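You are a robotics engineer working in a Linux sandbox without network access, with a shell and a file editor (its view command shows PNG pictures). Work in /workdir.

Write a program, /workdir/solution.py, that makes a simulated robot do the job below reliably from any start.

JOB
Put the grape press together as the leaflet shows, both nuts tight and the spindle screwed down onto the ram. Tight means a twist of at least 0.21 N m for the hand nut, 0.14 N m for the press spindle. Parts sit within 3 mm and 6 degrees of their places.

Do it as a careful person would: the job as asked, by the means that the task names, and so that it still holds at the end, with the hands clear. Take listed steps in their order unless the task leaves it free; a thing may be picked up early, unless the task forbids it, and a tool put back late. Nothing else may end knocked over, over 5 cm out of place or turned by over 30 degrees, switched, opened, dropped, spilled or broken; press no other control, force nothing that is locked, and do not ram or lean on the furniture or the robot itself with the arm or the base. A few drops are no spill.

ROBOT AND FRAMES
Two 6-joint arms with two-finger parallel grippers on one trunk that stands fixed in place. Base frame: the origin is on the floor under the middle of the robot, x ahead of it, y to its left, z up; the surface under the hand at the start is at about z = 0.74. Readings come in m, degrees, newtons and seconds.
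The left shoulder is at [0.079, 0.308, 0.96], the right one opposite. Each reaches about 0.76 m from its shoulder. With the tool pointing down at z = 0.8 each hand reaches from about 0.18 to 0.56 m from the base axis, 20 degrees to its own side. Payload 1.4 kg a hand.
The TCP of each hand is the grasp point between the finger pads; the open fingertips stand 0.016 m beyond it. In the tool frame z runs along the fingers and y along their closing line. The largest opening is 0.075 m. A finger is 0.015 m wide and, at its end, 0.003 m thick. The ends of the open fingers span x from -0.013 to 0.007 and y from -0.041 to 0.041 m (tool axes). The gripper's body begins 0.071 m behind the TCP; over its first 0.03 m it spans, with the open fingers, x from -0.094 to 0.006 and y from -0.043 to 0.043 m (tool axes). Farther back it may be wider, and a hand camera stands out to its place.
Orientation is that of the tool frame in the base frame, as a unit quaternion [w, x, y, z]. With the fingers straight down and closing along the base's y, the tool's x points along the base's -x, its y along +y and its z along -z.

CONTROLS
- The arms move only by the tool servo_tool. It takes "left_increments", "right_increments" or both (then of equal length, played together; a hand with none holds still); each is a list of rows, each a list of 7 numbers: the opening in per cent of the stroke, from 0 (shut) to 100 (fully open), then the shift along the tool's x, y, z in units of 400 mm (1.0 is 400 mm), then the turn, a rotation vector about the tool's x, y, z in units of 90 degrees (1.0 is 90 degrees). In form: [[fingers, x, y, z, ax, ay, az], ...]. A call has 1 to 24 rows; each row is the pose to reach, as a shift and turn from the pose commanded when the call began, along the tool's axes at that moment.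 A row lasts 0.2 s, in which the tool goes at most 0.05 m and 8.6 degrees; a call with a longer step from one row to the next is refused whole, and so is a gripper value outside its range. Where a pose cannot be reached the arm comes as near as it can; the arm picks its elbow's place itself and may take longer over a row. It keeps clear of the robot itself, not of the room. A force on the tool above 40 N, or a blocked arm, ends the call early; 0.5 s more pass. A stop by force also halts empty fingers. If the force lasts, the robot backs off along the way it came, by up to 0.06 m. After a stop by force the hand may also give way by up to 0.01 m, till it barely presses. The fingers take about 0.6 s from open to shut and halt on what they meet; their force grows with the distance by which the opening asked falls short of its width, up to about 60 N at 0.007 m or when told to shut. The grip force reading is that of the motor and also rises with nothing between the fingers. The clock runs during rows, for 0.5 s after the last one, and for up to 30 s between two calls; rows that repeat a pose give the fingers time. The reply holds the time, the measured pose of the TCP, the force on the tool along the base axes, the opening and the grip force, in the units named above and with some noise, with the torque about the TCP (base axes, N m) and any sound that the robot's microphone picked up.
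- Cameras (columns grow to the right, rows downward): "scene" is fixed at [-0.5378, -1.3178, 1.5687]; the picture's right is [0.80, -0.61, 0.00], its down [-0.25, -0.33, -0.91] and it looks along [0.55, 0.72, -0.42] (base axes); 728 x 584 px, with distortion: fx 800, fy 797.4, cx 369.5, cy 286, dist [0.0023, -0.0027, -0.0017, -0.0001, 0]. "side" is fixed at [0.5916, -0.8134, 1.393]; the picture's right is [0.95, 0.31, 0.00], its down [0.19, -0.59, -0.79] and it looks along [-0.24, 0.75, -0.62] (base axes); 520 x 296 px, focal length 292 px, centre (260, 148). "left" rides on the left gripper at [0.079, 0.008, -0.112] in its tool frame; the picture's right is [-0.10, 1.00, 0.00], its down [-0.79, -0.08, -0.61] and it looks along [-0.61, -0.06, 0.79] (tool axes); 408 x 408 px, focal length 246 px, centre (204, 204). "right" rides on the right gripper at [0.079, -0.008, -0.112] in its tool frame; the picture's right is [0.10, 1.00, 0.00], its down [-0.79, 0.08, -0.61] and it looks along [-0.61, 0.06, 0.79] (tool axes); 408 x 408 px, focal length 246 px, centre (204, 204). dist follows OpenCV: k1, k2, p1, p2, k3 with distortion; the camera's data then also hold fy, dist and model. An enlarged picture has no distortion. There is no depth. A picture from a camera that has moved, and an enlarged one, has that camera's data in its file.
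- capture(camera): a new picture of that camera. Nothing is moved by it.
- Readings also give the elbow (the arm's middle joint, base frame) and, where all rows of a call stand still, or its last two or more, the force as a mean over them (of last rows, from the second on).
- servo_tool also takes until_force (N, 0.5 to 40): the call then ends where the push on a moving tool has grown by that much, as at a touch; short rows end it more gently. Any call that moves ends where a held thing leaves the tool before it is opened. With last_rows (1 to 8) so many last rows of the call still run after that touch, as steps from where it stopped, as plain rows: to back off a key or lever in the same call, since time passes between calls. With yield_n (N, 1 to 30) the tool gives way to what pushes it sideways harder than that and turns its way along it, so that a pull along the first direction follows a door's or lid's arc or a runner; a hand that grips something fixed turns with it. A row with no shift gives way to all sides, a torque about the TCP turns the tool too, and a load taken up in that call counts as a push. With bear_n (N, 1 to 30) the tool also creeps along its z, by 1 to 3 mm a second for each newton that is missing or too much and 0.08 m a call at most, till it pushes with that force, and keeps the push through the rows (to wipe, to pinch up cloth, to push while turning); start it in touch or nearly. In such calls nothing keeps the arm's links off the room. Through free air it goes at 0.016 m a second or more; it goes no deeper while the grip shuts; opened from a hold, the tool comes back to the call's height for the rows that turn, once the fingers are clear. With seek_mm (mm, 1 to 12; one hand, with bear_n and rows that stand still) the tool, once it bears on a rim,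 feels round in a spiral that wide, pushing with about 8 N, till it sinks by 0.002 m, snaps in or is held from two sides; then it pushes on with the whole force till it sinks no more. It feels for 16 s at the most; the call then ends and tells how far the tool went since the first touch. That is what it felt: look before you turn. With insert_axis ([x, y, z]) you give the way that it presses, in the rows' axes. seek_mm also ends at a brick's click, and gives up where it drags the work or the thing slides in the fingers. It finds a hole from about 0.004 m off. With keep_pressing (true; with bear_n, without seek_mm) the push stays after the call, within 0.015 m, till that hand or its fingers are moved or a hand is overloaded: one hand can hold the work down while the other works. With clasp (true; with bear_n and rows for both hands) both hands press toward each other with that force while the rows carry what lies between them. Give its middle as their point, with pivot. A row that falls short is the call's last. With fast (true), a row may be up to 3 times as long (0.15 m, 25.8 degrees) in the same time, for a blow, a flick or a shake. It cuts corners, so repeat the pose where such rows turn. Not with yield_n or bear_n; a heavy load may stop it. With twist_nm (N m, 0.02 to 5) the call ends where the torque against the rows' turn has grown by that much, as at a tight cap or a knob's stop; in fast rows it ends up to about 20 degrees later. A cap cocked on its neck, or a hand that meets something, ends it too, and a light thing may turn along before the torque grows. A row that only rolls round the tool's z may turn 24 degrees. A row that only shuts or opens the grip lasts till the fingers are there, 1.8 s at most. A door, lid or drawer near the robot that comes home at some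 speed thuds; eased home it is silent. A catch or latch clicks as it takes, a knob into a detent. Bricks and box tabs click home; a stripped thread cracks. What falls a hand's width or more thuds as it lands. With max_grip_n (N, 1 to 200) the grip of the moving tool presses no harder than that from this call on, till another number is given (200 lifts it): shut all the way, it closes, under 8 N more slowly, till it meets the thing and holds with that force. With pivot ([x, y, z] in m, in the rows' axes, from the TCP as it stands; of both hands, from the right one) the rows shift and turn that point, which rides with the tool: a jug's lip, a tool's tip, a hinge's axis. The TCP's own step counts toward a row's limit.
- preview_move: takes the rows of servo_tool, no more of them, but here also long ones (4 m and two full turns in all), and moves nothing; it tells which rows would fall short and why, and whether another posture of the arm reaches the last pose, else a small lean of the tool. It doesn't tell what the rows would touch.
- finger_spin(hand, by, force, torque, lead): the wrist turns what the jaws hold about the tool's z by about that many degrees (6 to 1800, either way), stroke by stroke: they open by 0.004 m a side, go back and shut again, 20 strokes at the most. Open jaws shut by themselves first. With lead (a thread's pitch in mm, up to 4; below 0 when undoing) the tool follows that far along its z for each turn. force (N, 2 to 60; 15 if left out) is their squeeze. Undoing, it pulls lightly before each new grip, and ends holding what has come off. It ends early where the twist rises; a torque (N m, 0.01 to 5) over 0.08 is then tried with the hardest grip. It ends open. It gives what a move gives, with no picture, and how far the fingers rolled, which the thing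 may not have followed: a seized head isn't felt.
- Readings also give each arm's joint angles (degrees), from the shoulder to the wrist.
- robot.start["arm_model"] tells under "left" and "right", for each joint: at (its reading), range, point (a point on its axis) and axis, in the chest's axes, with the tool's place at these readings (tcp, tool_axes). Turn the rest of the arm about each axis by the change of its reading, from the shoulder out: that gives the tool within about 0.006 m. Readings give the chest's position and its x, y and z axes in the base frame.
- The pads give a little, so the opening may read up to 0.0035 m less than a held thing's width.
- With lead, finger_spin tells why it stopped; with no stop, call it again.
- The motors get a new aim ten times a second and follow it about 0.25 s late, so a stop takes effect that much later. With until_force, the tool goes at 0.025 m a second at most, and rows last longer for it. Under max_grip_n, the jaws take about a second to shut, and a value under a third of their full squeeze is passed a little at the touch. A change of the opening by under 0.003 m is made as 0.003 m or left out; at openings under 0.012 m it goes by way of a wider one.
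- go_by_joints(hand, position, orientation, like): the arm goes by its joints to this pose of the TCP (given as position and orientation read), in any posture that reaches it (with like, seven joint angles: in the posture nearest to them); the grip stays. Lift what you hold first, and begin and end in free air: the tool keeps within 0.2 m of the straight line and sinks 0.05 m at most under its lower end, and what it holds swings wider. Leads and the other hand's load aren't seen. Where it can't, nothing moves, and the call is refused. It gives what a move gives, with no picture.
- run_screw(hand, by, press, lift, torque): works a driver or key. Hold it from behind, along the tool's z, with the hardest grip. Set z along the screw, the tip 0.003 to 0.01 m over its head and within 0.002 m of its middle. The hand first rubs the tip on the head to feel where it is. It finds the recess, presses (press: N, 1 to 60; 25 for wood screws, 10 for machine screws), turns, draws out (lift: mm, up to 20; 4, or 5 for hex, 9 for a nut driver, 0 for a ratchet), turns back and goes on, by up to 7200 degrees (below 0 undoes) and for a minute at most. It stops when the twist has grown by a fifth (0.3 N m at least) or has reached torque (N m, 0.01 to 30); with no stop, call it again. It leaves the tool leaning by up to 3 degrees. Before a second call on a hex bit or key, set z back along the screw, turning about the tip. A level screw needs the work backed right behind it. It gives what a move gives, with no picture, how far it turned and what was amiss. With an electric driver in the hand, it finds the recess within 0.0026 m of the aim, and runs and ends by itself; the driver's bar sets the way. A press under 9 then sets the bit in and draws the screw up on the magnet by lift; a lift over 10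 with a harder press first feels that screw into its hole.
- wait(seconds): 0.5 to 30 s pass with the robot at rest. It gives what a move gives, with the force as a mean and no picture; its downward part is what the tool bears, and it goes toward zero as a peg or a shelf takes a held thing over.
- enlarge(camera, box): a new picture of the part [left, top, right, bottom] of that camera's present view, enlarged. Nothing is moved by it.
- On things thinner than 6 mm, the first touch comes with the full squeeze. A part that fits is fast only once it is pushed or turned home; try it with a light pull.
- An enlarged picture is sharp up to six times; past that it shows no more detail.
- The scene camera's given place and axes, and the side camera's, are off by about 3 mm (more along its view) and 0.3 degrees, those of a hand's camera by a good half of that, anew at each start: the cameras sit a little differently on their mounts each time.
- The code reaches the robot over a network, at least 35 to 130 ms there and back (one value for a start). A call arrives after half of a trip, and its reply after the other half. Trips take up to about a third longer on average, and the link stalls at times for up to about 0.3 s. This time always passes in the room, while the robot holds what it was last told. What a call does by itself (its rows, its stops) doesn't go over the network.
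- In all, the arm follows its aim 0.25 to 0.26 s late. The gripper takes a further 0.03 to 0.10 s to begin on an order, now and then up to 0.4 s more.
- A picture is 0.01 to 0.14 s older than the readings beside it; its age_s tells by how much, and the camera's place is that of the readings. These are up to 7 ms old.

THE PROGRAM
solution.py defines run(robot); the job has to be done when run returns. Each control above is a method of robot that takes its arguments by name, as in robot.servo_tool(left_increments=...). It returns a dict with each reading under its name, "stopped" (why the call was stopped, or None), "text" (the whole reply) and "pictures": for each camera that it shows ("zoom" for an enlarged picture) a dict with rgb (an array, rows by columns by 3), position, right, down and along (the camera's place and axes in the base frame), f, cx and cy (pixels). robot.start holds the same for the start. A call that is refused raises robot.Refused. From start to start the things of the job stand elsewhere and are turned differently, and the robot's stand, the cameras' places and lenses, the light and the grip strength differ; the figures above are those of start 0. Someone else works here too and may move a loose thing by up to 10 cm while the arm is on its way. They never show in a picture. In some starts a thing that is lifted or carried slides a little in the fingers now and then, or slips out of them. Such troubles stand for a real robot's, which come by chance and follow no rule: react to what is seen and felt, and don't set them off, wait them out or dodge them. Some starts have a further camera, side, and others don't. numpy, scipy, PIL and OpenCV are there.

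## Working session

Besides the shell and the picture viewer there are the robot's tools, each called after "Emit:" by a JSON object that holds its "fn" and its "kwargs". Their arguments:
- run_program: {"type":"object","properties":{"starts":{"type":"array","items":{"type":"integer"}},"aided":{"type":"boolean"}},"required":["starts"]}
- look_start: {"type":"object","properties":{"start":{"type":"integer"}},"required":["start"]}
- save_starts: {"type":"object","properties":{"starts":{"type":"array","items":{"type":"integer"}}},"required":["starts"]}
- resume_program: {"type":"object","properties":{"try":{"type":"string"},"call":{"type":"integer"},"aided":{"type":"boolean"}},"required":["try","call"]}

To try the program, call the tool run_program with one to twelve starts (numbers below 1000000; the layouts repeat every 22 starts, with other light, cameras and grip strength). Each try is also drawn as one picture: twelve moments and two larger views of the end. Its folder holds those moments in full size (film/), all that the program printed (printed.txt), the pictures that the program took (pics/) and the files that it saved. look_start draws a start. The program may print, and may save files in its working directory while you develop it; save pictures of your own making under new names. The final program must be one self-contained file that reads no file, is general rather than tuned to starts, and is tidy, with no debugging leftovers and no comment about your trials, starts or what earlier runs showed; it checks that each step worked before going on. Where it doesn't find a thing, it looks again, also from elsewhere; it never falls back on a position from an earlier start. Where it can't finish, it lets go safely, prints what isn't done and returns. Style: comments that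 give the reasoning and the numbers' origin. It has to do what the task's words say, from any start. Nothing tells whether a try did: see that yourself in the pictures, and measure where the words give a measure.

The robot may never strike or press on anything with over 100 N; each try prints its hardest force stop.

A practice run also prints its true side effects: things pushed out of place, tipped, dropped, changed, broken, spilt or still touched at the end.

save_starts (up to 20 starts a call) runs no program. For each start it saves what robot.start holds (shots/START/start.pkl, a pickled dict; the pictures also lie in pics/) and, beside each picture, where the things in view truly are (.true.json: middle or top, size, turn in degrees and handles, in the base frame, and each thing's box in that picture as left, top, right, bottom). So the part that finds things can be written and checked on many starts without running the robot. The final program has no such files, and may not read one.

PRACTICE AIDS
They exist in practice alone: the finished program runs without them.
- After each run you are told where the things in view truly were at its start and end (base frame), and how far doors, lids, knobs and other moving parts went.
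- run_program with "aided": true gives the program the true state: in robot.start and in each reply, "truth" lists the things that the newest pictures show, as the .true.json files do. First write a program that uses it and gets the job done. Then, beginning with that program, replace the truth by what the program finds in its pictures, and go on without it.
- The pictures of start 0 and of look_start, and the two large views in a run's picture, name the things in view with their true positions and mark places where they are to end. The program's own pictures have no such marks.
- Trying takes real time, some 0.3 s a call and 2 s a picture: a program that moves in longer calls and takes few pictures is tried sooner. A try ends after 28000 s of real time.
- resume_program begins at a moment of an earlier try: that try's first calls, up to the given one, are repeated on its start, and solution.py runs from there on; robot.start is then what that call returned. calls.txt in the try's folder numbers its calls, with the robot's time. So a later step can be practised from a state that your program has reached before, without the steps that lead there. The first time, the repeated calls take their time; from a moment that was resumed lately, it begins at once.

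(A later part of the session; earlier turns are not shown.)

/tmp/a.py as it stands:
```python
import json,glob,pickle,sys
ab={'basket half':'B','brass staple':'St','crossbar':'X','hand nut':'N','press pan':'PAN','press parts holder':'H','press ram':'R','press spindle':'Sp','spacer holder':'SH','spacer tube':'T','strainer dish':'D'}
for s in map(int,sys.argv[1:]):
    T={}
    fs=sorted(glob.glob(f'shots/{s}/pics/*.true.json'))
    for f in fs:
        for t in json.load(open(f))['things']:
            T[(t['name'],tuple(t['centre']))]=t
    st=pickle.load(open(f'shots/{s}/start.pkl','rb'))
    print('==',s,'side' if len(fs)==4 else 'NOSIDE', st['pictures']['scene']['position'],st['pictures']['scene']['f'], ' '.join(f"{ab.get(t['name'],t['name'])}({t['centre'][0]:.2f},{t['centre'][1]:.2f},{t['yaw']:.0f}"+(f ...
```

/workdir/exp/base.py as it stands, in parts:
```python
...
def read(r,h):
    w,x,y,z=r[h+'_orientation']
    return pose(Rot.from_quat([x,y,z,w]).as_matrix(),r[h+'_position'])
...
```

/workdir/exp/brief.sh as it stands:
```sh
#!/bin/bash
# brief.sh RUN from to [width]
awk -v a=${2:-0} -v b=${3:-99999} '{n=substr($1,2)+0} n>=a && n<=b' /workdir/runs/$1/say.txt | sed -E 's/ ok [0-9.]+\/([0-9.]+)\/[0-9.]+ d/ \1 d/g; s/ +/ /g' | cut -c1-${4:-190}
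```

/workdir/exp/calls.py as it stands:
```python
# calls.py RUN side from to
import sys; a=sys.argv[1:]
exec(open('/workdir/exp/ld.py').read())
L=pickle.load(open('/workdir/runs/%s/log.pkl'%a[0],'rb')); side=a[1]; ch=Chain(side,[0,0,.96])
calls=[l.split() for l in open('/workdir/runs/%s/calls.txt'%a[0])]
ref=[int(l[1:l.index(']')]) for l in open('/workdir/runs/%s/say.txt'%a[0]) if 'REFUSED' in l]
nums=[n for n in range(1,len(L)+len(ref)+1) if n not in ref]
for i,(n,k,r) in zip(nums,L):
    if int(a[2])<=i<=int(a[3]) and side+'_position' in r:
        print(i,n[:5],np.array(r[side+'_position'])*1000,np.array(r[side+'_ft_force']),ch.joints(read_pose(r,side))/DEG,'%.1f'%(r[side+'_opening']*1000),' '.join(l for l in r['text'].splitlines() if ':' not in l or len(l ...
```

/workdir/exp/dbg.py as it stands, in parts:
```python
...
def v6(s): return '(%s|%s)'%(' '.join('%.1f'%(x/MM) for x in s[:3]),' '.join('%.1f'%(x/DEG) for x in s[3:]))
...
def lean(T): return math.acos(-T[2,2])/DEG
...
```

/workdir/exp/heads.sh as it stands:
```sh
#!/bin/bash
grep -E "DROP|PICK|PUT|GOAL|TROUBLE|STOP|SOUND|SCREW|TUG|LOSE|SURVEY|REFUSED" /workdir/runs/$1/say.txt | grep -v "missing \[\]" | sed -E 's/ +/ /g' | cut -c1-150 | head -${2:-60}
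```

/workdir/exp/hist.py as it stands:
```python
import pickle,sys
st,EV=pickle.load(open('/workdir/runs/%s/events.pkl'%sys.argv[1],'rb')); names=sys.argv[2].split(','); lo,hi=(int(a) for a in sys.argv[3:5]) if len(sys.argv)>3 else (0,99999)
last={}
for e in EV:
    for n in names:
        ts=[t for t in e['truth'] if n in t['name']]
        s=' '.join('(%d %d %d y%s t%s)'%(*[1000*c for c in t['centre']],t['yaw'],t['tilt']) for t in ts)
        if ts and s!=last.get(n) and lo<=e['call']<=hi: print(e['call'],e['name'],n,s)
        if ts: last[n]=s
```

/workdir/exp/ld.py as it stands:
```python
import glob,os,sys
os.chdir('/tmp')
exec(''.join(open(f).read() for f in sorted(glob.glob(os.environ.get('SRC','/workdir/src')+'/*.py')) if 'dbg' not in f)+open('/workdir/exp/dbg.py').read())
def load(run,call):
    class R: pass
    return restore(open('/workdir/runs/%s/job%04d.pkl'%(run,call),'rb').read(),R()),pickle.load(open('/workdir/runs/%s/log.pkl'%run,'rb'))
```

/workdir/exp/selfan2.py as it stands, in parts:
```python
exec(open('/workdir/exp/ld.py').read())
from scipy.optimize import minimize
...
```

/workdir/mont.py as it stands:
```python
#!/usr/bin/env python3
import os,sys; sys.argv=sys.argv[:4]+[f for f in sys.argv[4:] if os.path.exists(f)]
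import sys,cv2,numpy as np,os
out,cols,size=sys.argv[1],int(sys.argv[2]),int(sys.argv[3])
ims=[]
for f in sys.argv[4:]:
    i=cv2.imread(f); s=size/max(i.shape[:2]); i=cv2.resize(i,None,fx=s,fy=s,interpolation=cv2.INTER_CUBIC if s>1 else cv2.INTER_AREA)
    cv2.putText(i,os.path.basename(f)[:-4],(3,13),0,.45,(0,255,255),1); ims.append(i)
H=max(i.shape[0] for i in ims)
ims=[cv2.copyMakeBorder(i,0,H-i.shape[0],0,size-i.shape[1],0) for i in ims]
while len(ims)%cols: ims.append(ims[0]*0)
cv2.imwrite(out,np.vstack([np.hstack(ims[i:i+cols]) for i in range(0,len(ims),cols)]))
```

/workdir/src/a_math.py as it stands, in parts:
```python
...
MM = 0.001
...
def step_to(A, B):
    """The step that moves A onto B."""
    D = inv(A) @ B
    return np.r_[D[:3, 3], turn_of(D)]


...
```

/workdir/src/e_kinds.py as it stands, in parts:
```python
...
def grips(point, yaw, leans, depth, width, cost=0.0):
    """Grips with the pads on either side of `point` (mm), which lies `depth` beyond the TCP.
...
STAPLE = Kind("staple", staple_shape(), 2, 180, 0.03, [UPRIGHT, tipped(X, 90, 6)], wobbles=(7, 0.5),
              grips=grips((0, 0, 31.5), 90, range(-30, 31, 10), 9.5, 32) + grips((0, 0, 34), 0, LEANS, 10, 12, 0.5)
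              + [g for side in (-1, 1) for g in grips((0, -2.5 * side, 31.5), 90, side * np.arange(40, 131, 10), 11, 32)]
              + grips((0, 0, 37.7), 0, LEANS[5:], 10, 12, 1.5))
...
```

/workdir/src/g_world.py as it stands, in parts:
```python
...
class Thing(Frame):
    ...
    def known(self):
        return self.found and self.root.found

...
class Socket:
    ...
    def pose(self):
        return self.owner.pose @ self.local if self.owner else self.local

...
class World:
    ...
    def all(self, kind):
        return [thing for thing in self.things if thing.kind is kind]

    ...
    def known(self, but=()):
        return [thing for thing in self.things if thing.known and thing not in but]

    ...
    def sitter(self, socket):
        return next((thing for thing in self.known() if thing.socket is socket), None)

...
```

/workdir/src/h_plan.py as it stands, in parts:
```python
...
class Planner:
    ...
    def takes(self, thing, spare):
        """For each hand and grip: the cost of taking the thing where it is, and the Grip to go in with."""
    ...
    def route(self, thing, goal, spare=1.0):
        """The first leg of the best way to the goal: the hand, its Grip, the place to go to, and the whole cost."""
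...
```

```bash
cd /workdir; exp/brief.sh 034_start5 245 470 170; python3 exp/hist.py 034_start5 "staple" 250 460
```

```text
[248] creep [-0. 0. 12.5] 4 lag 0.2 (0.1 -0.2 0.2|-0.2 -0.1 0.0)
[250] study pan 0.94 d0.3, half 0.91 d0.2, z:pan 0.90 d0.0, z:half 0.87 d0.0 miss(-0.6 0.3 1.2|0.0 0.1 0.2) err[ 1.4 -1.3 -0.3] t0
[251] creep [-0. 0. 3.] 1 lag 1.2 (0.5 0.2 1.2|-0.2 -0.1 0.1)
[251] lower True (0.5 0.2 0.2|-0.2 -0.1 0.1)
[256] study pan 0.91 d0.8, half 0.88 d1.5, z:pan 0.89 d0.1, z:half 0.91 d0.2 miss(-0.9 -0.8 -0.1|0.4 -0.2 0.1) err[ 0.8 -0.7 -0.5] t0
[257] SURVEY missing []
[257] SURVEY missing []
[257] GOAL staple
[257] SURVEY missing []
[260] travel 2 (1.0 0.2 1.0|0.3 -0.1 0.2)
[260] PICK right staple at [ 404.8 -301.8 758.7] cost 0.2 t=392
[261] travel 1 (-1.4 0.0 -1.3|-0.0 0.4 -0.2)
[263] study stap 0.98 d0.3, z:stap 0.98 d0.5 tilt0
[264] settle (0.1 0.5 0.1|0.2 0.1 0.1) 0 (0.1 0.5 0.1|0.2 0.1 0.1)
[266] study stap 0.93 d0.1, z:stap 0.98 d0.2 tilt0
[266] settle (0.2 1.2 0.7|0.0 0.1 -0.2) 0 (0.2 1.2 0.7|0.0 0.1 -0.2)
[268] settle (2.2 -0.0 2.1|-0.1 -0.5 -0.2) 1 (0.5 -0.5 -0.5|0.1 -0.4 0.1)
[272] study stap 1.00 d1.6, z:stap 0.93 d0.1 tilt0
[272] held (-6.6 0.2 1.4|60.6 -0.4 169.1) open 30.9 tilt 20
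[272] PUT right staple None [430. -65. 740.] t=405
[274] travel 2 (-2.0 -1.4 -3.4|0.0 0.5 -0.2)
[276] study stap 0.98 d0.2, z:stap 0.96 d0.1 miss(-4.4 1.7 19.8|0.0 0.3 -0.2)
[277] settle (0.5 1.3 2.9|-0.0 -0.2 0.0) 0 (0.5 1.3 2.9|-0.0 -0.2 0.0)
[279] study stap 0.99 d0.1, z:stap 0.99 d0.1 miss(-0.8 0.5 22.3|0.1 0.1 0.1)
[280] settle (0.6 -0.2 1.8|-0.0 0.0 0.1) 0 (0.6 -0.2 1.8|-0.0 0.0 0.1)
[282] study stap 0.97 d0.1, z:stap 0.95 d0.1 miss(-0.1 -0.1 4.1|-0.0 -0.2 0.2)
[284] creep [0. 0. 7.] 2 lag 1.1 (0.2 0.3 1.1|-0.0 -0.1 -0.1)
[284] lower True (0.2 0.3 0.1|-0.0 -0.1 -0.1)
[289] study stap 0.78 d2.0, z:stap GONE 1.00/0.60/0.83 d0.0 miss(-0.2 0.9 -1.2|-0.8 -0.6 0.5)
[292] travel 2 (0.6 -0.5 -0.5|-0.6 -0.4 0.0)
[292] PICK left staple at [428.8 -64.8 757.4] cost 0.4 t=436
[294] travel 2 (-0.7 1.7 -3.2|0.2 0.7 0.1)
[295] LOSE staple [428.3 -64.7 757.5]
[296] study stap GONE 0.88/0.53/0.79 d0.0 tilt90
[296] TROUBLE the staple isn't seen where it should be
[297] SURVEY missing ['staple']
[297] GOAL staple
[299] travel 2 (-0.9 -1.1 0.9|0.2 -0.1 0.1)
[300] travel 1 (2.2 -1.0 -3.3|-0.2 -0.2 0.6)
[302] fallen staple 29s (431, -79, 761, 28) (430, -79, 762, 22) (435, -78, 758, 37) true (424, -69, 746, 90) (570, -302, 759, 0)
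[303] confirm staple False 1.00/0.98/0.98 z 0.86/0.97 [435. -80. 758.] tilt 38 [ 10.6 -10.5 12.4] WRONG
[304] travel 1 (1.7 0.2 1.7|-0.8 -0.7 -0.4)
[306] travel 2 (0.0 1.3 -2.4|0.3 0.5 -0.2)
[308] fallen staple 35s (436, -73, 754, 40) (436, -73, 754, 42) (436, -72, 753, 34) true (424, -69, 746, 90) (570, -302, 759, 0)
[309] confirm staple True 1.00/0.98/0.99 z 0.91/0.99 [438. -73. 753.] tilt 40 [14.4 -4.1 6.6] 
[309] SURVEY missing []
[311] travel 2 (-0.7 -1.8 1.0|0.0 -0.2 0.3)
[311] PICK right staple at [ 574.3 -303.5 758.6] cost 0.2 t=542
[313] travel 2 (0.2 -0.0 -0.7|0.3 -0.3 0.1)
[315] study stap 0.97 d2.0, z:stap 0.99 d0.7 tilt0
[322] settle (1.5 0.3 2.6|0.1 -0.1 -0.1) 6 (-0.5 1.0 0.0|0.1 0.1 -0.1)
[324] study stap 0.99 d0.7, z:stap 0.98 d0.7 tilt0
[324] settle (0.3 -0.7 -0.4|-0.3 0.0 -0.1) 0 (0.3 -0.7 -0.4|-0.3 0.0 -0.1)
[325] settle (0.6 0.5 0.7|-0.2 -0.1 0.0) 0 (0.6 0.5 0.7|-0.2 -0.1 0.0)
[329] study stap 0.97 d0.5, z:stap 0.95 d0.3 tilt1
[329] held (-4.4 0.0 3.1|-62.1 -0.6 -168.9) open 31.2 tilt 20
[329] PUT right staple None [ 430. -170. 740.] t=562
[331] travel 2 (0.8 -1.8 2.0|0.5 -0.0 -0.4)
[333] study stap 1.00 d0.1, z:stap 0.98 d0.1 miss(0.6 -2.5 25.3|0.5 -0.4 -0.7)
[334] settle (-0.3 1.9 0.9|-0.2 -0.3 0.2) 0 (-0.3 1.9 0.9|-0.2 -0.3 0.2)
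[336] study stap 1.00 d0.1, z:stap 0.97 d0.1 miss(-0.6 -2.0 23.8|0.2 0.0 -0.3)
[337] settle (-1.1 0.9 0.5|-0.1 -0.1 0.2) 0 (-1.1 0.9 0.5|-0.1 -0.1 0.2)
[339] study stap 0.91 d0.0, z:stap 0.92 d0.1 miss(0.2 -1.8 4.9|0.1 0.2 -0.4)
[341] creep [0. 0. 7.] 2 lag 1.5 (1.3 -0.5 1.5|0.2 -0.3 -0.2)
[341] lower True (1.3 -0.5 0.5|0.2 -0.3 -0.2)
[346] study stap 0.95 d0.4, z:stap 0.97 d0.3 miss(0.6 -0.8 0.4|-0.4 -0.1 0.0)
[348] travel 1 (0.9 -0.4 2.7|-0.8 -0.2 0.0)
[348] PICK left staple at [ 430.8 -170.3 759.1] cost 0.4 t=590
[351] travel 3 (-1.9 0.2 -1.0|0.3 0.6 0.4)
[353] study stap 1.00 d0.3, z:stap 1.00 d0.1 tilt0
[355] settle (1.9 -0.8 4.3|-0.2 -0.5 -0.1) 1 (0.5 -0.7 2.3|-0.3 -0.3 -0.0)
[357] study stap 0.99 d0.1, z:stap 0.98 d0.2 tilt0
[357] settle (1.2 -1.3 3.1|-0.5 -0.3 0.1) 0 (1.2 -1.3 3.1|-0.5 -0.3 0.1)
[359] settle (1.2 -1.4 1.7|-0.1 -0.2 -0.2) 1 (0.5 -0.6 1.3|0.0 -0.2 -0.1)
[363] study stap 1.00 d1.1, z:stap 0.97 d0.4 tilt0
[363] held (-14.6 -0.0 13.9|114.1 0.2 139.1) open 30.9 tilt 40
[363] PUT left staple pan [635.8 178.9 808.2] t=611
[367] travel 4 (0.3 -0.8 1.3|0.1 0.2 -0.2)
[369] study pan no 0.00/0.00/0.00 d0.0, stap 0.87 d0.4, z:stap 0.92 d0.1 miss(-4.6 0.8 51.6|0.4 0.3 -0.1) err[ 0.2 -0.1 -0.8] t2
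[370] settle (0.9 1.2 -2.5|0.2 -0.2 -0.0) 0 (0.9 1.2 -2.5|0.2 -0.2 -0.0)
[372] study pan no 0.00/0.00/0.00 d0.0, stap 0.90 d0.4, z:stap 0.89 d0.1 miss(-1.0 1.3 35.2|0.5 0.2 -0.1) err[ 0.9 0.8 -1.2] t2
[375] creep [-0. -0. 8.] 3 lag 0.2 (0.7 0.1 0.2|-0.0 -0.0 0.2)
[377] study pan no 0.00/0.00/0.00 d0.0, stap 0.91 d0.2, z:stap 0.91 d0.1 miss(0.1 -0.7 25.6|-0.2 0.1 -0.1) err[ 0.8 1.4 -0.8] t2
[380] creep [ 0. 0. 10.8] 3 lag 0.5 (-0.0 -0.5 0.5|0.2 0.0 0.1)
[383] creep [-0. -0. 6.] 2 lag 1.5 (2.7 0.1 1.5|-0.1 -0.7 -0.1)
[383] lower True (2.7 0.1 0.5|-0.1 -0.7 -0.1)
[388] study pan no 0.00/0.00/0.00 d0.0, stap 1.00 d0.6, z:stap 0.97 d0.7 miss(-0.5 -2.8 0.2|-1.2 0.1 -0.2) err[ 1.1 1.2 -1.2] t0
[388] SURVEY missing []
[388] GOAL staple
[388] SURVEY missing []
[388] PICK left staple at [442.5 -78.7 740.2] cost 2.2 t=638
[390] travel 2 (0.2 0.6 -1.4|0.1 0.4 0.1)
[392] study stap 0.67 d0.4, z:stap no 0.48/0.59/0.88 d0.0 tilt90
[393] settle (-0.5 -1.1 1.2|-0.3 -0.0 -0.1) 0 (-0.5 -1.1 1.2|-0.3 -0.0 -0.1)
[395] study stap 0.65 d0.3, z:stap no 0.39/0.63/0.76 d0.0 tilt90
[395] settle (0.1 -1.5 1.2|-0.3 0.0 -0.2) 0 (0.1 -1.5 1.2|-0.3 0.0 -0.2)
[402] settle (-0.6 2.9 -2.3|0.2 -0.0 -0.1) 6 (-0.9 2.1 -1.9|0.4 0.5 0.2)
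[407] study stap 0.70 d2.3, z:stap 0.69 d2.5 tilt94
[407] held (-5.9 0.4 -5.6|1.0 0.3 -4.3) open 31.2 tilt 43
[407] PUT left staple pan [483.9 152.7 808.1] t=664
[409] travel 2 (-7.5 5.8 -3.2|1.0 2.2 0.7)
[411] study pan 0.93 d0.4, stap 0.86 d4.3, z:pan 0.85 d0.2, z:stap 0.81 d0.3 miss(-6.1 -2.6 46.4|0.4 2.0 4.9) err[ 0.2 10.1 -22. ] t129
[414] settle (4.2 -3.6 4.2|-0.5 -1.3 -0.6) 2 (0.6 -0.4 -0.4|-0.1 -0.1 -0.2)
[416] study pan 0.92 d2.4, stap 0.88 d0.3, z:pan 0.85 d0.1, z:stap 0.77 d0.2 miss(-2.2 -0.8 33.1|-1.0 0.2 0.7) err[ 1.8 8.5 -22.3] t129
[419] creep [-0. -0. 8.] 3 lag -1.0 (0.8 -0.4 -1.0|-0.1 -0.0 -0.1)
[421] study pan 0.91 d1.1, stap 0.84 d0.1, z:pan 0.84 d0.1, z:stap 0.62 d2.2 miss(0.9 -0.6 23.1|1.0 -0.2 0.0) err[ 1.7 7.5 -23.3] t128
[427] settle (1.4 0.9 1.9|0.1 1.1 -0.0) 6 (-1.6 -1.4 1.1|0.2 0.2 0.1)
[435] creep [-0. -0. 26.] 8 lag -0.4 (-0.6 -0.1 -0.4|0.0 -0.1 -0.1)
[435] lower True (-0.6 -0.1 -1.4|0.0 -0.1 -0.1)
[440] study pan 0.89 d0.6, stap no 0.58/0.67/0.45 d0.0, z:pan 0.85 d0.1, z:stap no 0.60/0.50/0.42 d0.0 miss(0.1 -0.5 -1.5|0.1 0.0 -0.2) err[26.6 61.3 66.1] t180
[440] LOSE staple [484.2 153.3 825.3]
[440] TROUBLE the staple isn't seen where it should be
[441] SURVEY missing ['staple']
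[441] GOAL staple
[442] travel 1 (-1.3 2.2 0.4|0.1 -0.1 0.2)
[444] fallen staple 34s (415, 174, 760, 28) (621, 181, 846, 35) (623, 181, 846, 39) true (416, 169, 759, 180) (634, 180, 828, 0)
[445] confirm staple False 1.00/0.92/0.92 z 0.84/0.87 [411. 173. 757.] tilt 2 [-4.8 3.5 -1.6] WRONG
[446] confirm staple False 1.00/0.91/0.85 z 0.77/0.83 [626. 182. 846.] tilt 40 [-8.4 1.7 17.9] WRONG
[447] travel 1 (-1.7 2.2 2.7|-0.1 0.1 0.0)
[449] fallen staple 36s (410, 173, 758, 12) (416, 173, 760, 41) (418, 169, 763, 176) true (416, 169, 759, 180) (634, 180, 828, 0)
[450] confirm staple True 1.00/0.97/0.97 z 0.99/0.98 [418. 169. 762.] tilt 178 [ 1.6 -0. 2.8] 
[450] SURVEY missing []
[450] TROUBLE no staple can be brought to its place
[451] SURVEY missing []
[451] GOAL staple
[451] SURVEY missing []
[451] TROUBLE no staple can be brought to its place
[452] SURVEY missing []
[452] GOAL staple
[452] SURVEY missing []
[452] TROUBLE no staple can be brought to its place
[453] SURVEY missing []
[453] GOAL staple
[453] SURVEY missing []
[453] TROUBLE no staple can be brought to its place
[454] SURVEY missing []
[454] GOAL staple
[454] SURVEY missing []
[454] TROUBLE no staple can be brought to its place
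[455] SURVEY missing []
[455] GOAL staple
[455] SURVEY missing []
[455] TROUBLE no staple can be brought to its place
[456] SURVEY missing []
[456] GOAL staple
[456] SURVEY missing []
[456] TROUBLE no staple can be brought to its place
[457] SURVEY missing []
[457] GOAL staple
[457] SURVEY missing []
[457] TROUBLE no staple can be brought to its place
[458] SURVEY missing []
[458] GOAL staple
[458] SURVEY missing []
[458] TROUBLE no staple can be brought to its place
[459] SURVEY missing []
[459] GOAL staple
[459] SURVEY missing []
[459] TROUBLE no staple can be brought to its place
[460] SURVEY missing []
[460] GOAL staple
[460] SURVEY missing []
[460] TROUBLE no staple can be brought to its place
[461] SURVEY missing []
[461] GOAL staple
[461] SURVEY missing []
[461] TROUBLE no staple can be brought to its place
[462] SURVEY missing []
[462] GOAL staple
[462] SURVEY missing []
[462] TROUBLE no staple can be brought to its place
[463] travel 1 (-0.5 -2.9 2.4|0.4 0.1 0.3)
270 glance staple (403 -298 784 y42.0 t0) (570 -302 759 y-80.0 t0)
274 study staple (423 -67 779 y60.0 t1) (570 -302 759 y-80.0 t0)
277 study staple (425 -64 781 y60.0 t1) (570 -302 759 y-80.0 t0)
280 study staple (426 -64 763 y60.0 t1) (570 -302 759 y-80.0 t0)
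287 study staple (424 -69 746 y67.0 t90) (570 -302 759 y-80.0 t0)
327 glance staple (424 -69 746 y67.0 t90) (570 -304 781 y-80.0 t1)
331 study staple (424 -69 746 y67.0 t90) (429 -170 784 y-150.0 t1)
334 study staple (424 -69 746 y67.0 t90) (427 -170 783 y-150.0 t1)
337 study staple (424 -69 746 y67.0 t90) (428 -170 764 y-150.0 t1)
344 study staple (424 -69 746 y67.0 t90) (428 -169 759 y-150.0 t0)
361 glance staple (424 -69 746 y67.0 t90) (431 -168 782 y-149.0 t0)
367 study staple (424 -69 746 y67.0 t90) (633 175 879 y-82.0 t2)
370 study staple (424 -69 746 y67.0 t90) (631 179 863 y-82.0 t2)
375 study staple (424 -69 746 y67.0 t90) (632 180 853 y-82.0 t2)
386 study staple (424 -69 746 y67.0 t90) (634 180 828 y-81.0 t0)
405 glance staple (406 -40 785 y67.0 t94) (634 180 828 y-81.0 t0)
409 study staple (468 157 895 y103.0 t129) (634 180 828 y-81.0 t0)
414 study staple (472 156 882 y98.0 t129) (634 180 828 y-81.0 t0)
419 study staple (473 153 873 y97.0 t128) (634 180 828 y-81.0 t0)
438 study staple (416 169 759 y27.0 t180) (634 180 828 y-81.0 t0)
```

```bash
cd /workdir; cat exp/t_plan.py; grep -n "def staple_shape" -A22 src/c_shapes.py; grep -n "def half_shape" -A32 src/c_shapes.py; grep -n "def holder_shape" -A16 src/c_shapes.py; grep -n "^[A-Z_, ]* = " src/c_shapes.py; python3 /tmp/a.py 2 5
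```

```text
exec(open('/workdir/exp/t_det.py').read().split('class Fake')[0])
def truth(s):
    T={}
    for k in (s,s+22):
        for f in glob.glob(f'/workdir/shots/{k}/pics/*.true.json'):
            for x in json.load(open(f))['things']:
                if not any(t['name']==x['name'] and norm(np.subtract(t['centre'],x['centre']))<.02 for t in T.values()): T[len(T)]=x
    return list(T.values())
def pose_of(t):
    kind=NAMES[t['name']]; c=np.array(CEN[kind])*MM if kind in CEN else kind.shape.middle
    rest=min(kind.rests,key=lambda r:abs(math.acos(np.clip(r[2,2],-1,1))/DEG-t['tilt']))
    P=turn(Z*t['yaw']*DEG)@rest
    d=np.array(t['centre'])-apply(P,c); d[2]=TABLE
    return shift(*d)@P
class R: pass
def world_of(s):
    r=R(); r.start=pickle.load(open(f'/workdir/shots/{s}/start.pkl','rb')); w=World(r)
    park=np.array([50,-14.46,107.1,77.36,0,0])*DEG
    for h in w.hands: h.arm.q=park*[h.arm.sign,1,1,1,1,1]
    T=sorted(truth(s),key=lambda t:KINDS.index(NAMES[t['name']]))
    for t in T:
        kind=NAMES[t['name']]; th=next(x for x in w.all(kind) if not x.known); P=pose_of(t); so=None
        if 45<t['tilt']<120:
            V=[(View.of(p),camera_pose(p)) for k in (s,s+22) for c,p in pickle.load(open(f'/workdir/shots/{k}/start.pkl','rb'))['pictures'].items() if c in('side','scene')]
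            def sc(Q): return sum((lambda e,c:(e+c).max())(*scan(v,kind.shape,inv(C)@Q,3)) for v,C in V)
            P=max((pose_of(dict(t,yaw=y)) for y in range(0,360,6)),key=sc)
        if kind is TUBE:
            P[2,3]=TABLE+.016
            if w.one(TUBE_STAND).known: so=min(w.racks[:2],key=lambda r:norm(r.pose[:3,3]-P[:3,3]))
        w.suppose(th,P,so); th.found=True
    if not w.one(LEAFLET).known:
        p=w.one(PAN).pose[:3,3]; H=w.one(HOLDER)
    return w
if __name__=='__main__':
  for s in map(int,sys.argv[1:]):
    w=world_of(s); pl=Planner(w); out=[]; t0=time.time(); pan=w.one(PAN)
    for step in leaflet_steps(w):
        for goal in sorted(step, key=lambda goal: -apply(goal.pose, goal.kind.shape.middle)[0]):
            thread=goal; goal=getattr(goal,"start",goal)
            def cost(t):
                try: return pl.route(t,goal)[3]
                except Trouble: return 1e9
            c=[t for t in w.all(goal.kind) if t.root is not pan]
            th=min(c,key=lambda t:cost(t) if t.known else 2e9) if len(c)>1 else c[0]; o=''
            if not th.known: out.append('?'); continue
            try:
                for leg in range(4):
                    hand,g,place,c=pl.route(th,goal); lean=math.atan2(-(inv(placed(0,0,0,0))@g.pose)[:3,0]@Z,-g.pose[2,2])/DEG
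                    o+='%s%d%s%s'%(hand.arm.side[0],round(lean),'m'*(g.square is not g),'/%.1f'%c if not leg else '')+(' ' if place is goal else 'r>' if place.owner else '>' if place.pose[2,2]>.99 else '_>')
                    w.suppose(th,place.pose,place if place.owner else None)
                    if place is goal: break
                if thread is not goal:
                    h,g,a=pl.strokes(th,thread); o+='[%s%d,%d] '%(h.arm.side[0],round(math.atan2(-g.pose[2,0],-g.pose[2,2])/DEG),(a[0]-a[-1])/DEG+.5)
            except Trouble as e: o+='FAIL '; w.suppose(th,goal.pose,goal)
            out.append(goal.kind.name.split()[-1][:3].upper()+':'+o)
    print(s,'%.0fs'%(time.time()-t0),''.join(out),flush=True)
239:def staple_shape():
240-    s = Shape(1.5)
241-    s.box(BRASS, (-15.9, -5.9, LEG), (15.9, 5.9, 37.9), bevel=2.2)
242-    for x in (-EYE_X, EYE_X):
243-        s.cylinder(STEEL, x, 0, 2.65, 3, LEG, ends=())
244-        s.ring(STEEL, x, 0, 0, 1.5, 0, 3)
245-    return s.done()
246-
247-
248-def ram_shape():
249-    s = Shape(3)
250-    s.cylinder(WOOD, 0, 0, 48.6, 0.8, 15.1)
251-    s.cylinder(WOOD, 0, 0, 15, 15.1, 94, ends=(DOWN,))
252-    s.cylinder(STEEL, 0, 0, 16, 94, RAM_HEIGHT - 1)
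253-    s.arc(Z * RAM_HEIGHT, 15, (1, 1), UP)
254-    return s.done()
255-
256-
257-def tube_shape():
258-    s = Shape(2)
259-    s.cylinder(STEEL, 0, 0, 9.5, 0, TUBE_LENGTH, bore=6)
260-    s.hole(0, 0, TUBE_LENGTH, 6.7)
261-    s.hole(0, 0, 0, 6.7, DOWN)
215:def half_shape():
216-    """The origin is the basket's axis; nine staves bulge toward +x, with two hoops and two eyes."""
217-    s = Shape(4)
218-    for middle in range(-80, 81, 20):
219-        for radius, face in ((65.2, OUT), (57.3, IN)):
220-            s.arc(0 * Z, radius, face, DOWN, middle - 8.6, middle + 8.6)
221-            s.arc(Z * 85, radius, face, UP, middle - 8.6, middle + 8.6)
222-    for sign in (-1, 1):
223-        out = radial(sign * 88.8)
224-        end = sign * np.cross(Z, out)
225-        s.line(out * 57.3, out * 57.3 + Z * 85, -out, end)
226-        s.line(out * 65.2, out * 65.2 + Z * 85, out, end)
227-        s.line(out * 57.3 + Z * 85, out * 65.2 + Z * 85, Z, end)
228-    s.ring(WOOD, 0, 0, 57.3, 65.2, 0, 85, from_x=1.7)
229-    for bottom, top in ((15.8, 28.8), (63.9, 76.9)):
230-        s.arc(Z * bottom, 66.3, OUT, DOWN, -88, 88)
231-        s.arc(Z * top, 66.3, OUT, UP, -88, 88)
232-        s.ring(STEEL, 0, 0, 65, 66.3, bottom, top, from_x=1.7)
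233-    for y in (-EYE_Y, EYE_Y):
234-        s.cylinder(STEEL, EYE_X, y, 8.6, 62, EYE_TOP)
235-        s.hole(EYE_X, y, EYE_TOP, 5.7)
236-    return s.done()
237-
238-
239-def staple_shape():
240-    s = Shape(1.5)
241-    s.box(BRASS, (-15.9, -5.9, LEG), (15.9, 5.9, 37.9), bevel=2.2)
242-    for x in (-EYE_X, EYE_X):
243-        s.cylinder(STEEL, x, 0, 2.65, 3, LEG, ends=())
244-        s.ring(STEEL, x, 0, 0, 1.5, 0, 3)
245-    return s.done()
246-
247-
313:def holder_shape():
314-    s = stand_shape(105, 27.5, HOLDER_TOP)
315-    for x, leg in itertools.product(STAPLE_HOLES, (-EYE_X, EYE_X)):
316-        s.hole(x + leg, 0, HOLDER_TOP, 4.1)
317-    s.hole(SPINDLE_HOLE, 0, HOLDER_TOP, 7.1)
318-    return s.done()
319-
320-
321-def leaflet_shape():
322-    """An A3 board, y up its face, with a prop behind. It is known by its last drawing, a red square on white."""
323-    s = Shape(3)
324-    square = [(80.4, 20.9), (160.6, 20.9), (160.6, 80.1), (80.4, 80.1)]
325-    for start, end in zip(square, square[1:] + square[:1]):
326-        s.line((*start, 0), (*end, 0), Z, Z)
327-    s.marks += [(x, y, 0, RED) for x in (88, 96, 145, 153) for y in (27, 34, 67, 74)]
328-    s.marks += [(x, y, 0, PALE) for x in (60, 72, 169, 181) for y in range(20, 83, 6)]
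329-    s.solid(PALE, (-210, 0, -5), (210, 297, 0))
6:RED, WOOD, BRASS, BLACK, PALE, STEEL = range(6)     # the knobs are black, the holders pale
7:TELLING = np.array([1, 1, 1, 1, 0.25, 0.15])        # how much each colour says: the table is pale too, and steel mirrors
8:OUT, IN, UP, DOWN = (1, 0), (-1, 0), (0, 1), (0, -1)    # face normals of round things: radial, axial
9:ENDLESS = 9000.0
10:FINEST = 4000
101:        E, S = np.vstack(self.samples), np.array(self.solids, float)
173:FLOOR, ROD_X, ROD_TOP = 12, 100, 170
174:DISH_FLOOR, SIEVE_STEP, SIEVE_HOLE = 4, 10, 1.6
175:EYE_X, EYE_Y, EYE_TOP = 10, 77, 78
176:LEG, RAM_HEIGHT, TUBE_LENGTH, BAR_HEIGHT, NUT_HEIGHT, SPINDLE_LENGTH = 22, 100, 113, 22, 18, 82
177:PEG_Y, PEG_FOOT, PEG_TOP, HOLDER_TOP = 35, 16, 51, 40
178:STAPLE_HOLES, SPINDLE_HOLE = (-70, -5), 68
== 2 side [ 0.697  -0.7469  1.0906] 738.3 B(0.61,0.45,-78) B(0.66,0.58,94) St(0.60,-0.23,170,t90) St(0.70,-0.06,-62) X(0.33,0.00,-100) N(0.37,-0.21,53) N(0.67,-0.04,150) PAN(0.55,0.17,174) H(0.58,-0.09,-82) R(0.44,-0.02,-171) Sp(0.45,-0.24,-140,t73,z0.757) SH(0.40,0.57,-111) T(0.37,0.58,-111) T(0.44,0.56,-111) D(0.40,0.40,86)
== 5 side [ 0.0286 -1.1469  1.2836] 800.0 B(0.62,0.57,-96) B(0.74,0.27,-1) St(0.40,-0.30,42) St(0.57,-0.30,-80) X(0.37,-0.05,89) N(0.53,-0.20,28) N(0.67,-0.30,-72) PAN(0.57,0.15,-91) H(0.65,-0.12,-90) R(0.49,-0.09,-48) Sp(0.52,-0.40,33,t73,z0.757) SH(0.41,0.56,-89) T(0.37,0.56,-89) T(0.44,0.56,-89) D(0.50,0.40,-25)
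```

```bash
cd /workdir; exp/heads.sh 034_start2 45 | cut -c1-120; exp/brief.sh 034_start2 495 530 170; python3 exp/hist.py 034_start2 "staple" 490 545
```

```text
[73] LOSE spacer tube [ 232.7 -433.7 796.5]
[119] LOSE leaflet [310.8 96.7 788.3]
[163] GOAL strainer dish
[164] PICK left strainer dish at [402.1 403.2 748.5] cost 0.0 t=323
[175] PUT left strainer dish pan [546.7 160.4 752.2] t=334
[178] LOSE leaflet [413. 207.4 788.3]
[201] SURVEY missing ['leaflet']
[201] SURVEY missing ['leaflet']
[201] GOAL basket half
[201] SURVEY missing ['leaflet']
[201] PICK left basket half at [605.9 454.6 782.3] cost 1.4 t=362
[220] PUT left basket half pan [546.8 159.7 752.5] t=385
[264] SURVEY missing ['leaflet']
[264] GOAL basket half
[264] SURVEY missing ['leaflet']
[264] PICK left basket half at [659.4 589.2 782.4] cost 0.8 t=424
[279] PUT left basket half None [465. 321.1 740. ] t=446
[296] PICK left basket half at [468. 355.3 783.5] cost 0.8 t=468
[310] PUT left basket half pan [546.3 159.7 752.5] t=486
[352] PICK left basket half at [510.9 163.4 795.1] cost 0.8 t=533
[370] PUT left basket half pan [546.6 160.1 752.7] t=551
[411] SURVEY missing ['leaflet']
[411] SURVEY missing ['leaflet']
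[411] GOAL staple
[411] SURVEY missing ['leaflet']
[412] PICK right staple at [ 592.9 -227. 746. ] cost 0.6 t=604
[427] PUT right staple None [395. 75. 740.] t=622
[451] PICK left staple at [396. 74.9 758.5] cost 0.0 t=670
[468] PUT left staple pan [554.1 233.8 808.6] t=697
[511] SURVEY missing ['leaflet']
[511] GOAL staple
[511] SURVEY missing ['leaflet']
[513] PICK right staple at [696.9 -55.1 758.5] cost 5.2 t=758
[528] LOSE staple [697.1 -55.8 758.7]
[528] TROUBLE the fingers didn't shut on the staple as they should
[529] SURVEY missing ['leaflet', 'staple']
[529] GOAL staple
[542] TROUBLE no staple can be brought to its place
[543] GOAL staple
[543] TROUBLE no staple can be brought to its place
[544] GOAL staple
[544] TROUBLE no staple can be brought to its place
[545] GOAL staple
[545] TROUBLE no staple can be brought to its place
[546] GOAL staple
[498] settle (1.2 -0.4 3.5|-0.2 -0.0 -0.1) 6 (-0.6 -0.4 0.5|-0.0 0.1 -0.2)
[500] study pan 1.00 d0.6, stap 1.00 d0.0, z:pan 0.95 d0.0, z:stap 0.99 d0.1 miss(0.4 0.3 23.9|0.0 -0.3 0.1) err[-0.7 -1.1 -1.5] t0
[503] creep [ 0. 0. 10.8] 3 lag 2.4 (0.5 0.1 2.4|-0.1 -0.5 -0.0)
[506] creep [0. 0. 6.] 2 lag 2.2 (1.6 0.2 2.2|-0.0 -0.5 -0.1)
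[506] lower True (1.6 0.2 1.2|-0.0 -0.5 -0.1)
[511] study pan 1.00 d0.3, stap 0.85 d0.7, z:pan 0.96 d0.0, z:stap 0.99 d0.8 miss(1.2 0.1 0.3|0.0 -0.1 -0.8) err[-0.8 0.1 -1.1] t0
[511] SURVEY missing ['leaflet']
[511] GOAL staple
[511] SURVEY missing ['leaflet']
[513] travel 2 (-0.9 0.4 5.9|1.2 -0.5 -0.1)
[513] PICK right staple at [696.9 -55.1 758.5] cost 5.2 t=758
[515] travel 2 (1.4 -0.4 4.1|0.2 -0.7 -0.2)
[517] study stap 0.99 d1.0, z:stap 0.98 d0.5 tilt0
[520] settle (-1.5 0.1 -3.2|-0.1 0.6 0.2) 2 (-1.0 -0.8 -1.9|-0.1 0.4 -0.0)
[522] study stap 0.96 d0.2, z:stap 0.93 d0.3 tilt0
[522] settle (-1.7 -0.7 -1.9|0.0 0.4 0.1) 0 (-1.7 -0.7 -1.9|0.0 0.4 0.1)
[524] settle (0.8 -1.2 -0.2|-0.2 -0.2 -0.3) 1 (0.6 -0.5 2.3|0.0 -0.1 0.1)
[528] LOSE staple [697.1 -55.8 758.7]
[528] TROUBLE the fingers didn't shut on the staple as they should
[529] SURVEY missing ['leaflet', 'staple']
[529] GOAL staple
490 study staple (702 -55 759 y-62.0 t0) (557 233 850 y175.0 t0)
498 study staple (702 -55 759 y-62.0 t0) (558 232 852 y175.0 t0)
509 study staple (702 -55 759 y-62.0 t0) (559 233 828 y174.0 t0)
532 look staple (729 -69 746 y-2.0 t90) (559 233 828 y174.0 t0)
```

```bash
cd /workdir; python3 exp/calls.py 034_start2 right 520 529 150; python3 mont.py mine/m.png 3 500 runs/034_start2/ov0516.jpg runs/034_start2/ov0521.jpg runs/034_start2/ov0522.jpg; ls runs/034_start2/ov05*
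```

```text
520 go_by [664.2 -53.  819. ] [-0.9 -0.1 -0.1] [24.  62.7 58.9  7.8  9.9 10.9] 58.0 
523 servo [686.2 -47.2 795.9] [-3.8 -1.6  0. ] [23.5 73.  43.2 13.6  9.1 10.8] 58.0 
524 go_by [686.4 -47.9 793.5] [-3.4 -2.2  0.5] [23.6 73.3 43.3 13.2  9.5 10.8] 58.0 
525 servo [687.6 -48.1 794.2] [0.8 0.7 1.4] [23.6 73.4 43.  13.2  9.6 10.6] 0.0 
526 go_by [687.4 -46.7 796.6] [-1.9 -1.1  0. ] [23.7 73.1 43.1 13.2  9.7 10.7] 0.0 
527 servo [688.7 -47.1 797.8] [-0.2 -0.7  0.6] [23.6 73.4 42.5 13.5  9.6 10.6] 46.9 
528 servo [664.9 -53.9 816.7] [ 3.   0.7 -0.3] [23.9 63.3 58.   8.5  9.9 10.8] 46.9 
529 go_by [664.4 -54.4 815.4] [-2.7 -0.8 -0.8] [23.9 63.3 58.1  8.4  9.7 10.7] 46.9 
runs/034_start2/ov0500.jpg
runs/034_start2/ov0510.jpg
runs/034_start2/ov0511.jpg
runs/034_start2/ov0516.jpg
runs/034_start2/ov0517.jpg
runs/034_start2/ov0521.jpg
runs/034_start2/ov0522.jpg
runs/034_start2/ov0533.jpg
runs/034_start2/ov0535.jpg
runs/034_start2/ov0539.jpg
runs/034_start2/ov0541.jpg
runs/034_start2/ov0542.jpg
```

View /workdir/mine/m.png

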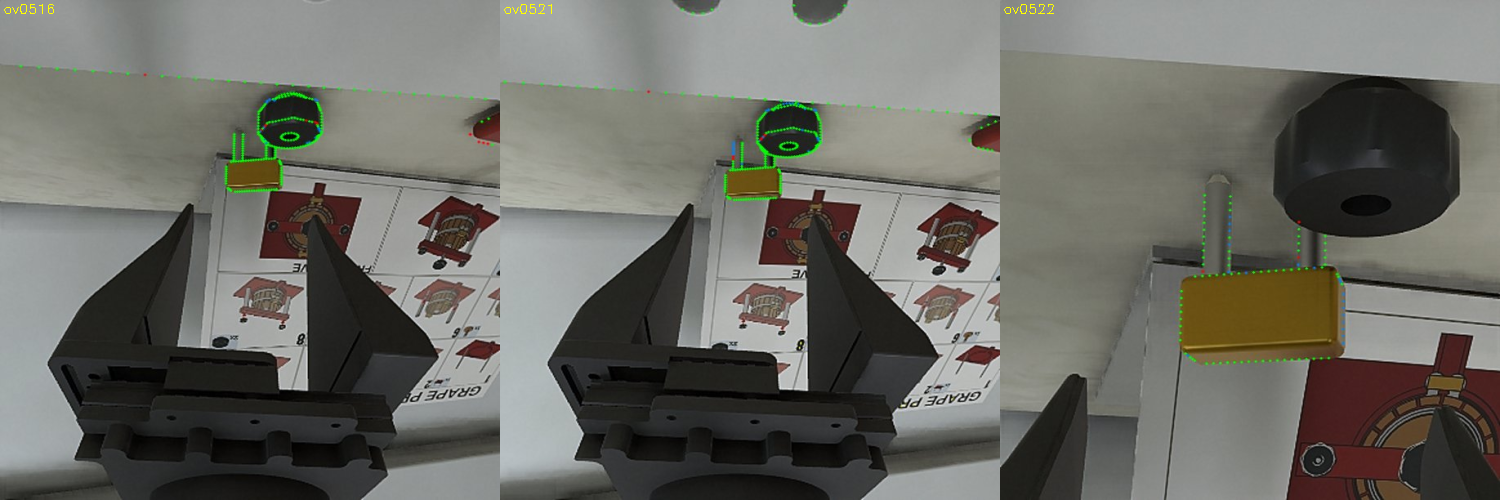

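```bash
cd /workdir; export OMP_NUM_THREADS=1 OPENBLAS_NUM_THREADS=1; cat > /tmp/q.py <<'E'
exec(open('/workdir/exp/ld.py').read())
job,L=load('034_start2',511); G['job']=job; w=job.world; pl=job.planner
th=[t for t in w.all(STAPLE) if not t.socket][0]
print(th.pose.round(3))
for t in w.known(): print(t.kind.name,t.middle/MM)
for spare in (1,.5):
  tk=pl.takes(th,spare); holds=list(itertools.product(w.hands,STAPLE.grips))
  for (c,g),(h,g0) in zip(tk,holds):
    if c<np.inf: print(spare,h.arm.side,STAPLE.grips.index(g0),'%.1f'%c,'w',g.width/MM,v6(step_to(g0.pose,g.pose)),'lean',lean(g0.pose))
hand,g,place,c=pl.route(th,[s for s in job.steps[2] if not w.sitter(s)][0]); print(STAPLE.grips.index(g.square),v6(step_to(g.square.pose,g.pose)),c,place.pose.round(3))
E
python3 /tmp/q.py
```

```text
[[-0.5 -0.9  0.   0.7]
 [ 0.9 -0.5 -0.  -0.1]
 [ 0.  -0.   1.   0.7]
 [ 0.   0.   0.   1. ]]
pan [547.9 172.5 826.9]
basket half [580.4 153.7 794.8]
basket half [513.6 160.2 795.3]
ram [438.5 -19.4 790.5]
crossbar [321.3   2.9 750.9]
parts holder [571.2 -89.3 761.8]
strainer dish [546.1 157.5 761.3]
spacer holder [404.5 570.7 767.3]
spacer tube [ 174.3 -701.4  799.3]
spacer tube [371.8 582.5 813.3]
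spindle [ 451.1 -246.1  762.1]
nut [ 365.4 -206.5  749.7]
nut [668.1 -44.  748.7]
staple [696.9 -55.1 758.5]
staple [556.  233.8 827.3]
1 left 16 17.8 w 16.625 (3.3 -3.5 -3.6|-20.2 -10.6 29.6) lean 40.000000000000014
1 left 17 14.8 w 15.375 (2.1 -1.6 -3.5|-10.4 -8.0 29.9) lean 50.0
1 left 44 18.7 w 16.625 (3.3 -3.5 -3.6|-20.2 -10.6 29.6) lean 40.000000000000014
1 left 45 15.8 w 15.375 (2.1 -1.6 -3.5|-10.4 -8.0 29.9) lean 50.0
1 left 46 12.1 w 15.6875 (-0.2 -4.8 -3.6|-22.5 -2.1 -14.8) lean 60.00000000000002
1 right 30 7.9 w 33.5 (1.1 2.7 -4.9|12.0 -5.0 0.0) lean 40.000000000000014
1 right 31 8.9 w 34.4375 (-0.7 2.7 -4.9|11.9 1.6 14.9) lean 50.0
1 right 32 13.3 w 36.625 (-2.3 -3.9 -3.2|-21.5 5.8 -29.6) lean 60.00000000000002
0.5 left 16 17.8 w 16.625 (3.3 -3.5 -3.6|-20.2 -10.6 29.6) lean 40.000000000000014
0.5 left 17 14.8 w 15.375 (2.1 -1.6 -3.5|-10.4 -8.0 29.9) lean 50.0
0.5 left 18 11.8 w 15.6875 (-0.2 -4.8 -3.6|-22.5 -2.1 -14.8) lean 60.00000000000002
0.5 left 44 18.7 w 16.625 (3.3 -3.5 -3.6|-20.2 -10.6 29.6) lean 40.000000000000014
0.5 left 45 15.8 w 15.375 (2.1 -1.6 -3.5|-10.4 -8.0 29.9) lean 50.0
0.5 left 46 12.1 w 15.6875 (-0.2 -4.8 -3.6|-22.5 -2.1 -14.8) lean 60.00000000000002
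0.5 right 30 7.9 w 33.5 (1.1 2.7 -4.9|12.0 -5.0 0.0) lean 40.000000000000014
0.5 right 31 8.9 w 34.4375 (-0.7 2.7 -4.9|11.9 1.6 14.9) lean 50.0
0.5 right 32 13.3 w 36.625 (-2.3 -3.9 -3.2|-21.5 5.8 -29.6) lean 60.00000000000002
31 (-0.7 2.7 -4.9|11.9 1.6 14.9) 11.327169833705089 [[-1.  -0.1  0.   0.5]
 [ 0.1 -1.   0.   0.1]
 [ 0.   0.   1.   0.8]
 [ 0.   0.   0.   1. ]]
```

```bash
cd /workdir; exp/heads.sh 034_start36 40 | cut -c1-120 | uniq -f1; ls runs/034_start36/job*; python3 exp/hist.py 034_start36 "half,pan" 150 400 | tail -8
```

```text
[58] GOAL strainer dish
[60] PICK left strainer dish at [356. 154. 748.5] cost 0.0 t=170
[76] PUT left strainer dish pan [419. -84.1 752. ] t=192
[104] PICK right strainer dish at [417. -83.3 760.7] cost 0.0 t=234
[120] PUT right strainer dish pan [418.7 -84.7 752.2] t=259
[147] GOAL basket half
[149] PICK left basket half at [643.4 362.9 782.3] cost 0.4 t=304
[164] PUT left basket half None [483.1 104.3 740. ] t=322
[184] PICK right basket half at [500.5 74.4 781.4] cost 0.7 t=356
[187] LOSE basket half [500.1 74.5 781.5]
[188] TROUBLE the basket half isn't seen where it should be
[189] SURVEY missing ['basket half']
[189] GOAL basket half
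[196] PICK right basket half at [540.1 156.1 780.4] cost 0.8 t=420
[210] PUT right basket half pan [417.9 -85.7 752.5] t=441
[211] DROP basket half [445.5 4.1 908.7] of 275.0 178.0
[212] SOUND ['heard: thud']
[213] TROUBLE dropped
[215] LOSE basket half [451. 8.9 915.7]
[215] SURVEY missing ['basket half']
[215] GOAL basket half
[222] PICK left basket half at [624.5 159.1 782.3] cost 0.7 t=464
[239] PUT left basket half None [343.1 174.3 740. ] t=520
[259] PICK left basket half at [361.8 144. 782.3] cost 1.1 t=550
[273] PUT left basket half pan [417.8 -86.1 752.8] t=579
[276] DROP basket half [393.4 36.5 889.1] of 299.0 174.0
[278] TROUBLE dropped
[280] LOSE basket half [398.9 32.7 894.7]
[280] SURVEY missing ['basket half']
[280] GOAL basket half
[284] PICK left basket half at [457.9 64.7 769.1] cost 4.7 t=595
[296] PUT left basket half pan [418.1 -86.6 752.9] t=652
[296] TROUBLE the left arm finds no clear way
[298] GOAL basket half
[298] PUT left basket half pan [418.1 -86.6 752.9] t=659
[298] TROUBLE the left arm finds no clear way
[300] GOAL basket half
[300] PUT left basket half pan [418.1 -86.6 752.9] t=666
[300] TROUBLE the left arm finds no clear way
[303] GOAL basket half
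runs/034_start36/job0058.pkl
runs/034_start36/job0147.pkl
runs/034_start36/job0189.pkl
runs/034_start36/job0215.pkl
runs/034_start36/job0280.pkl
runs/034_start36/job0298.pkl
runs/034_start36/job0300.pkl
runs/034_start36/job0303.pkl
runs/034_start36/job0305.pkl
runs/034_start36/job0307.pkl
runs/034_start36/job0309.pkl
runs/034_start36/job0311.pkl
runs/034_start36/job0313.pkl
runs/034_start36/job0315.pkl
runs/034_start36/job0317.pkl
237 glance half (644 152 807 y-176.0 t2) (464 51 772 y121.0 t90)
243 study half (378 140 810 y-61.0 t2) (464 51 772 y121.0 t90)
246 study half (375 142 808 y-61.0 t1) (464 51 772 y121.0 t90)
249 study half (374 143 788 y-61.0 t1) (464 51 772 y121.0 t90)
256 study half (375 143 782 y-61.0 t0) (464 51 772 y121.0 t90)
271 glance half (375 144 817 y-64.0 t1) (464 51 772 y121.0 t90)
281 look half (471 20 800 y119.0 t103) (469 62 772 y93.0 t90)
294 glance half (469 35 806 y-178.0 t113) (464 62 780 y-177.0 t90)
```

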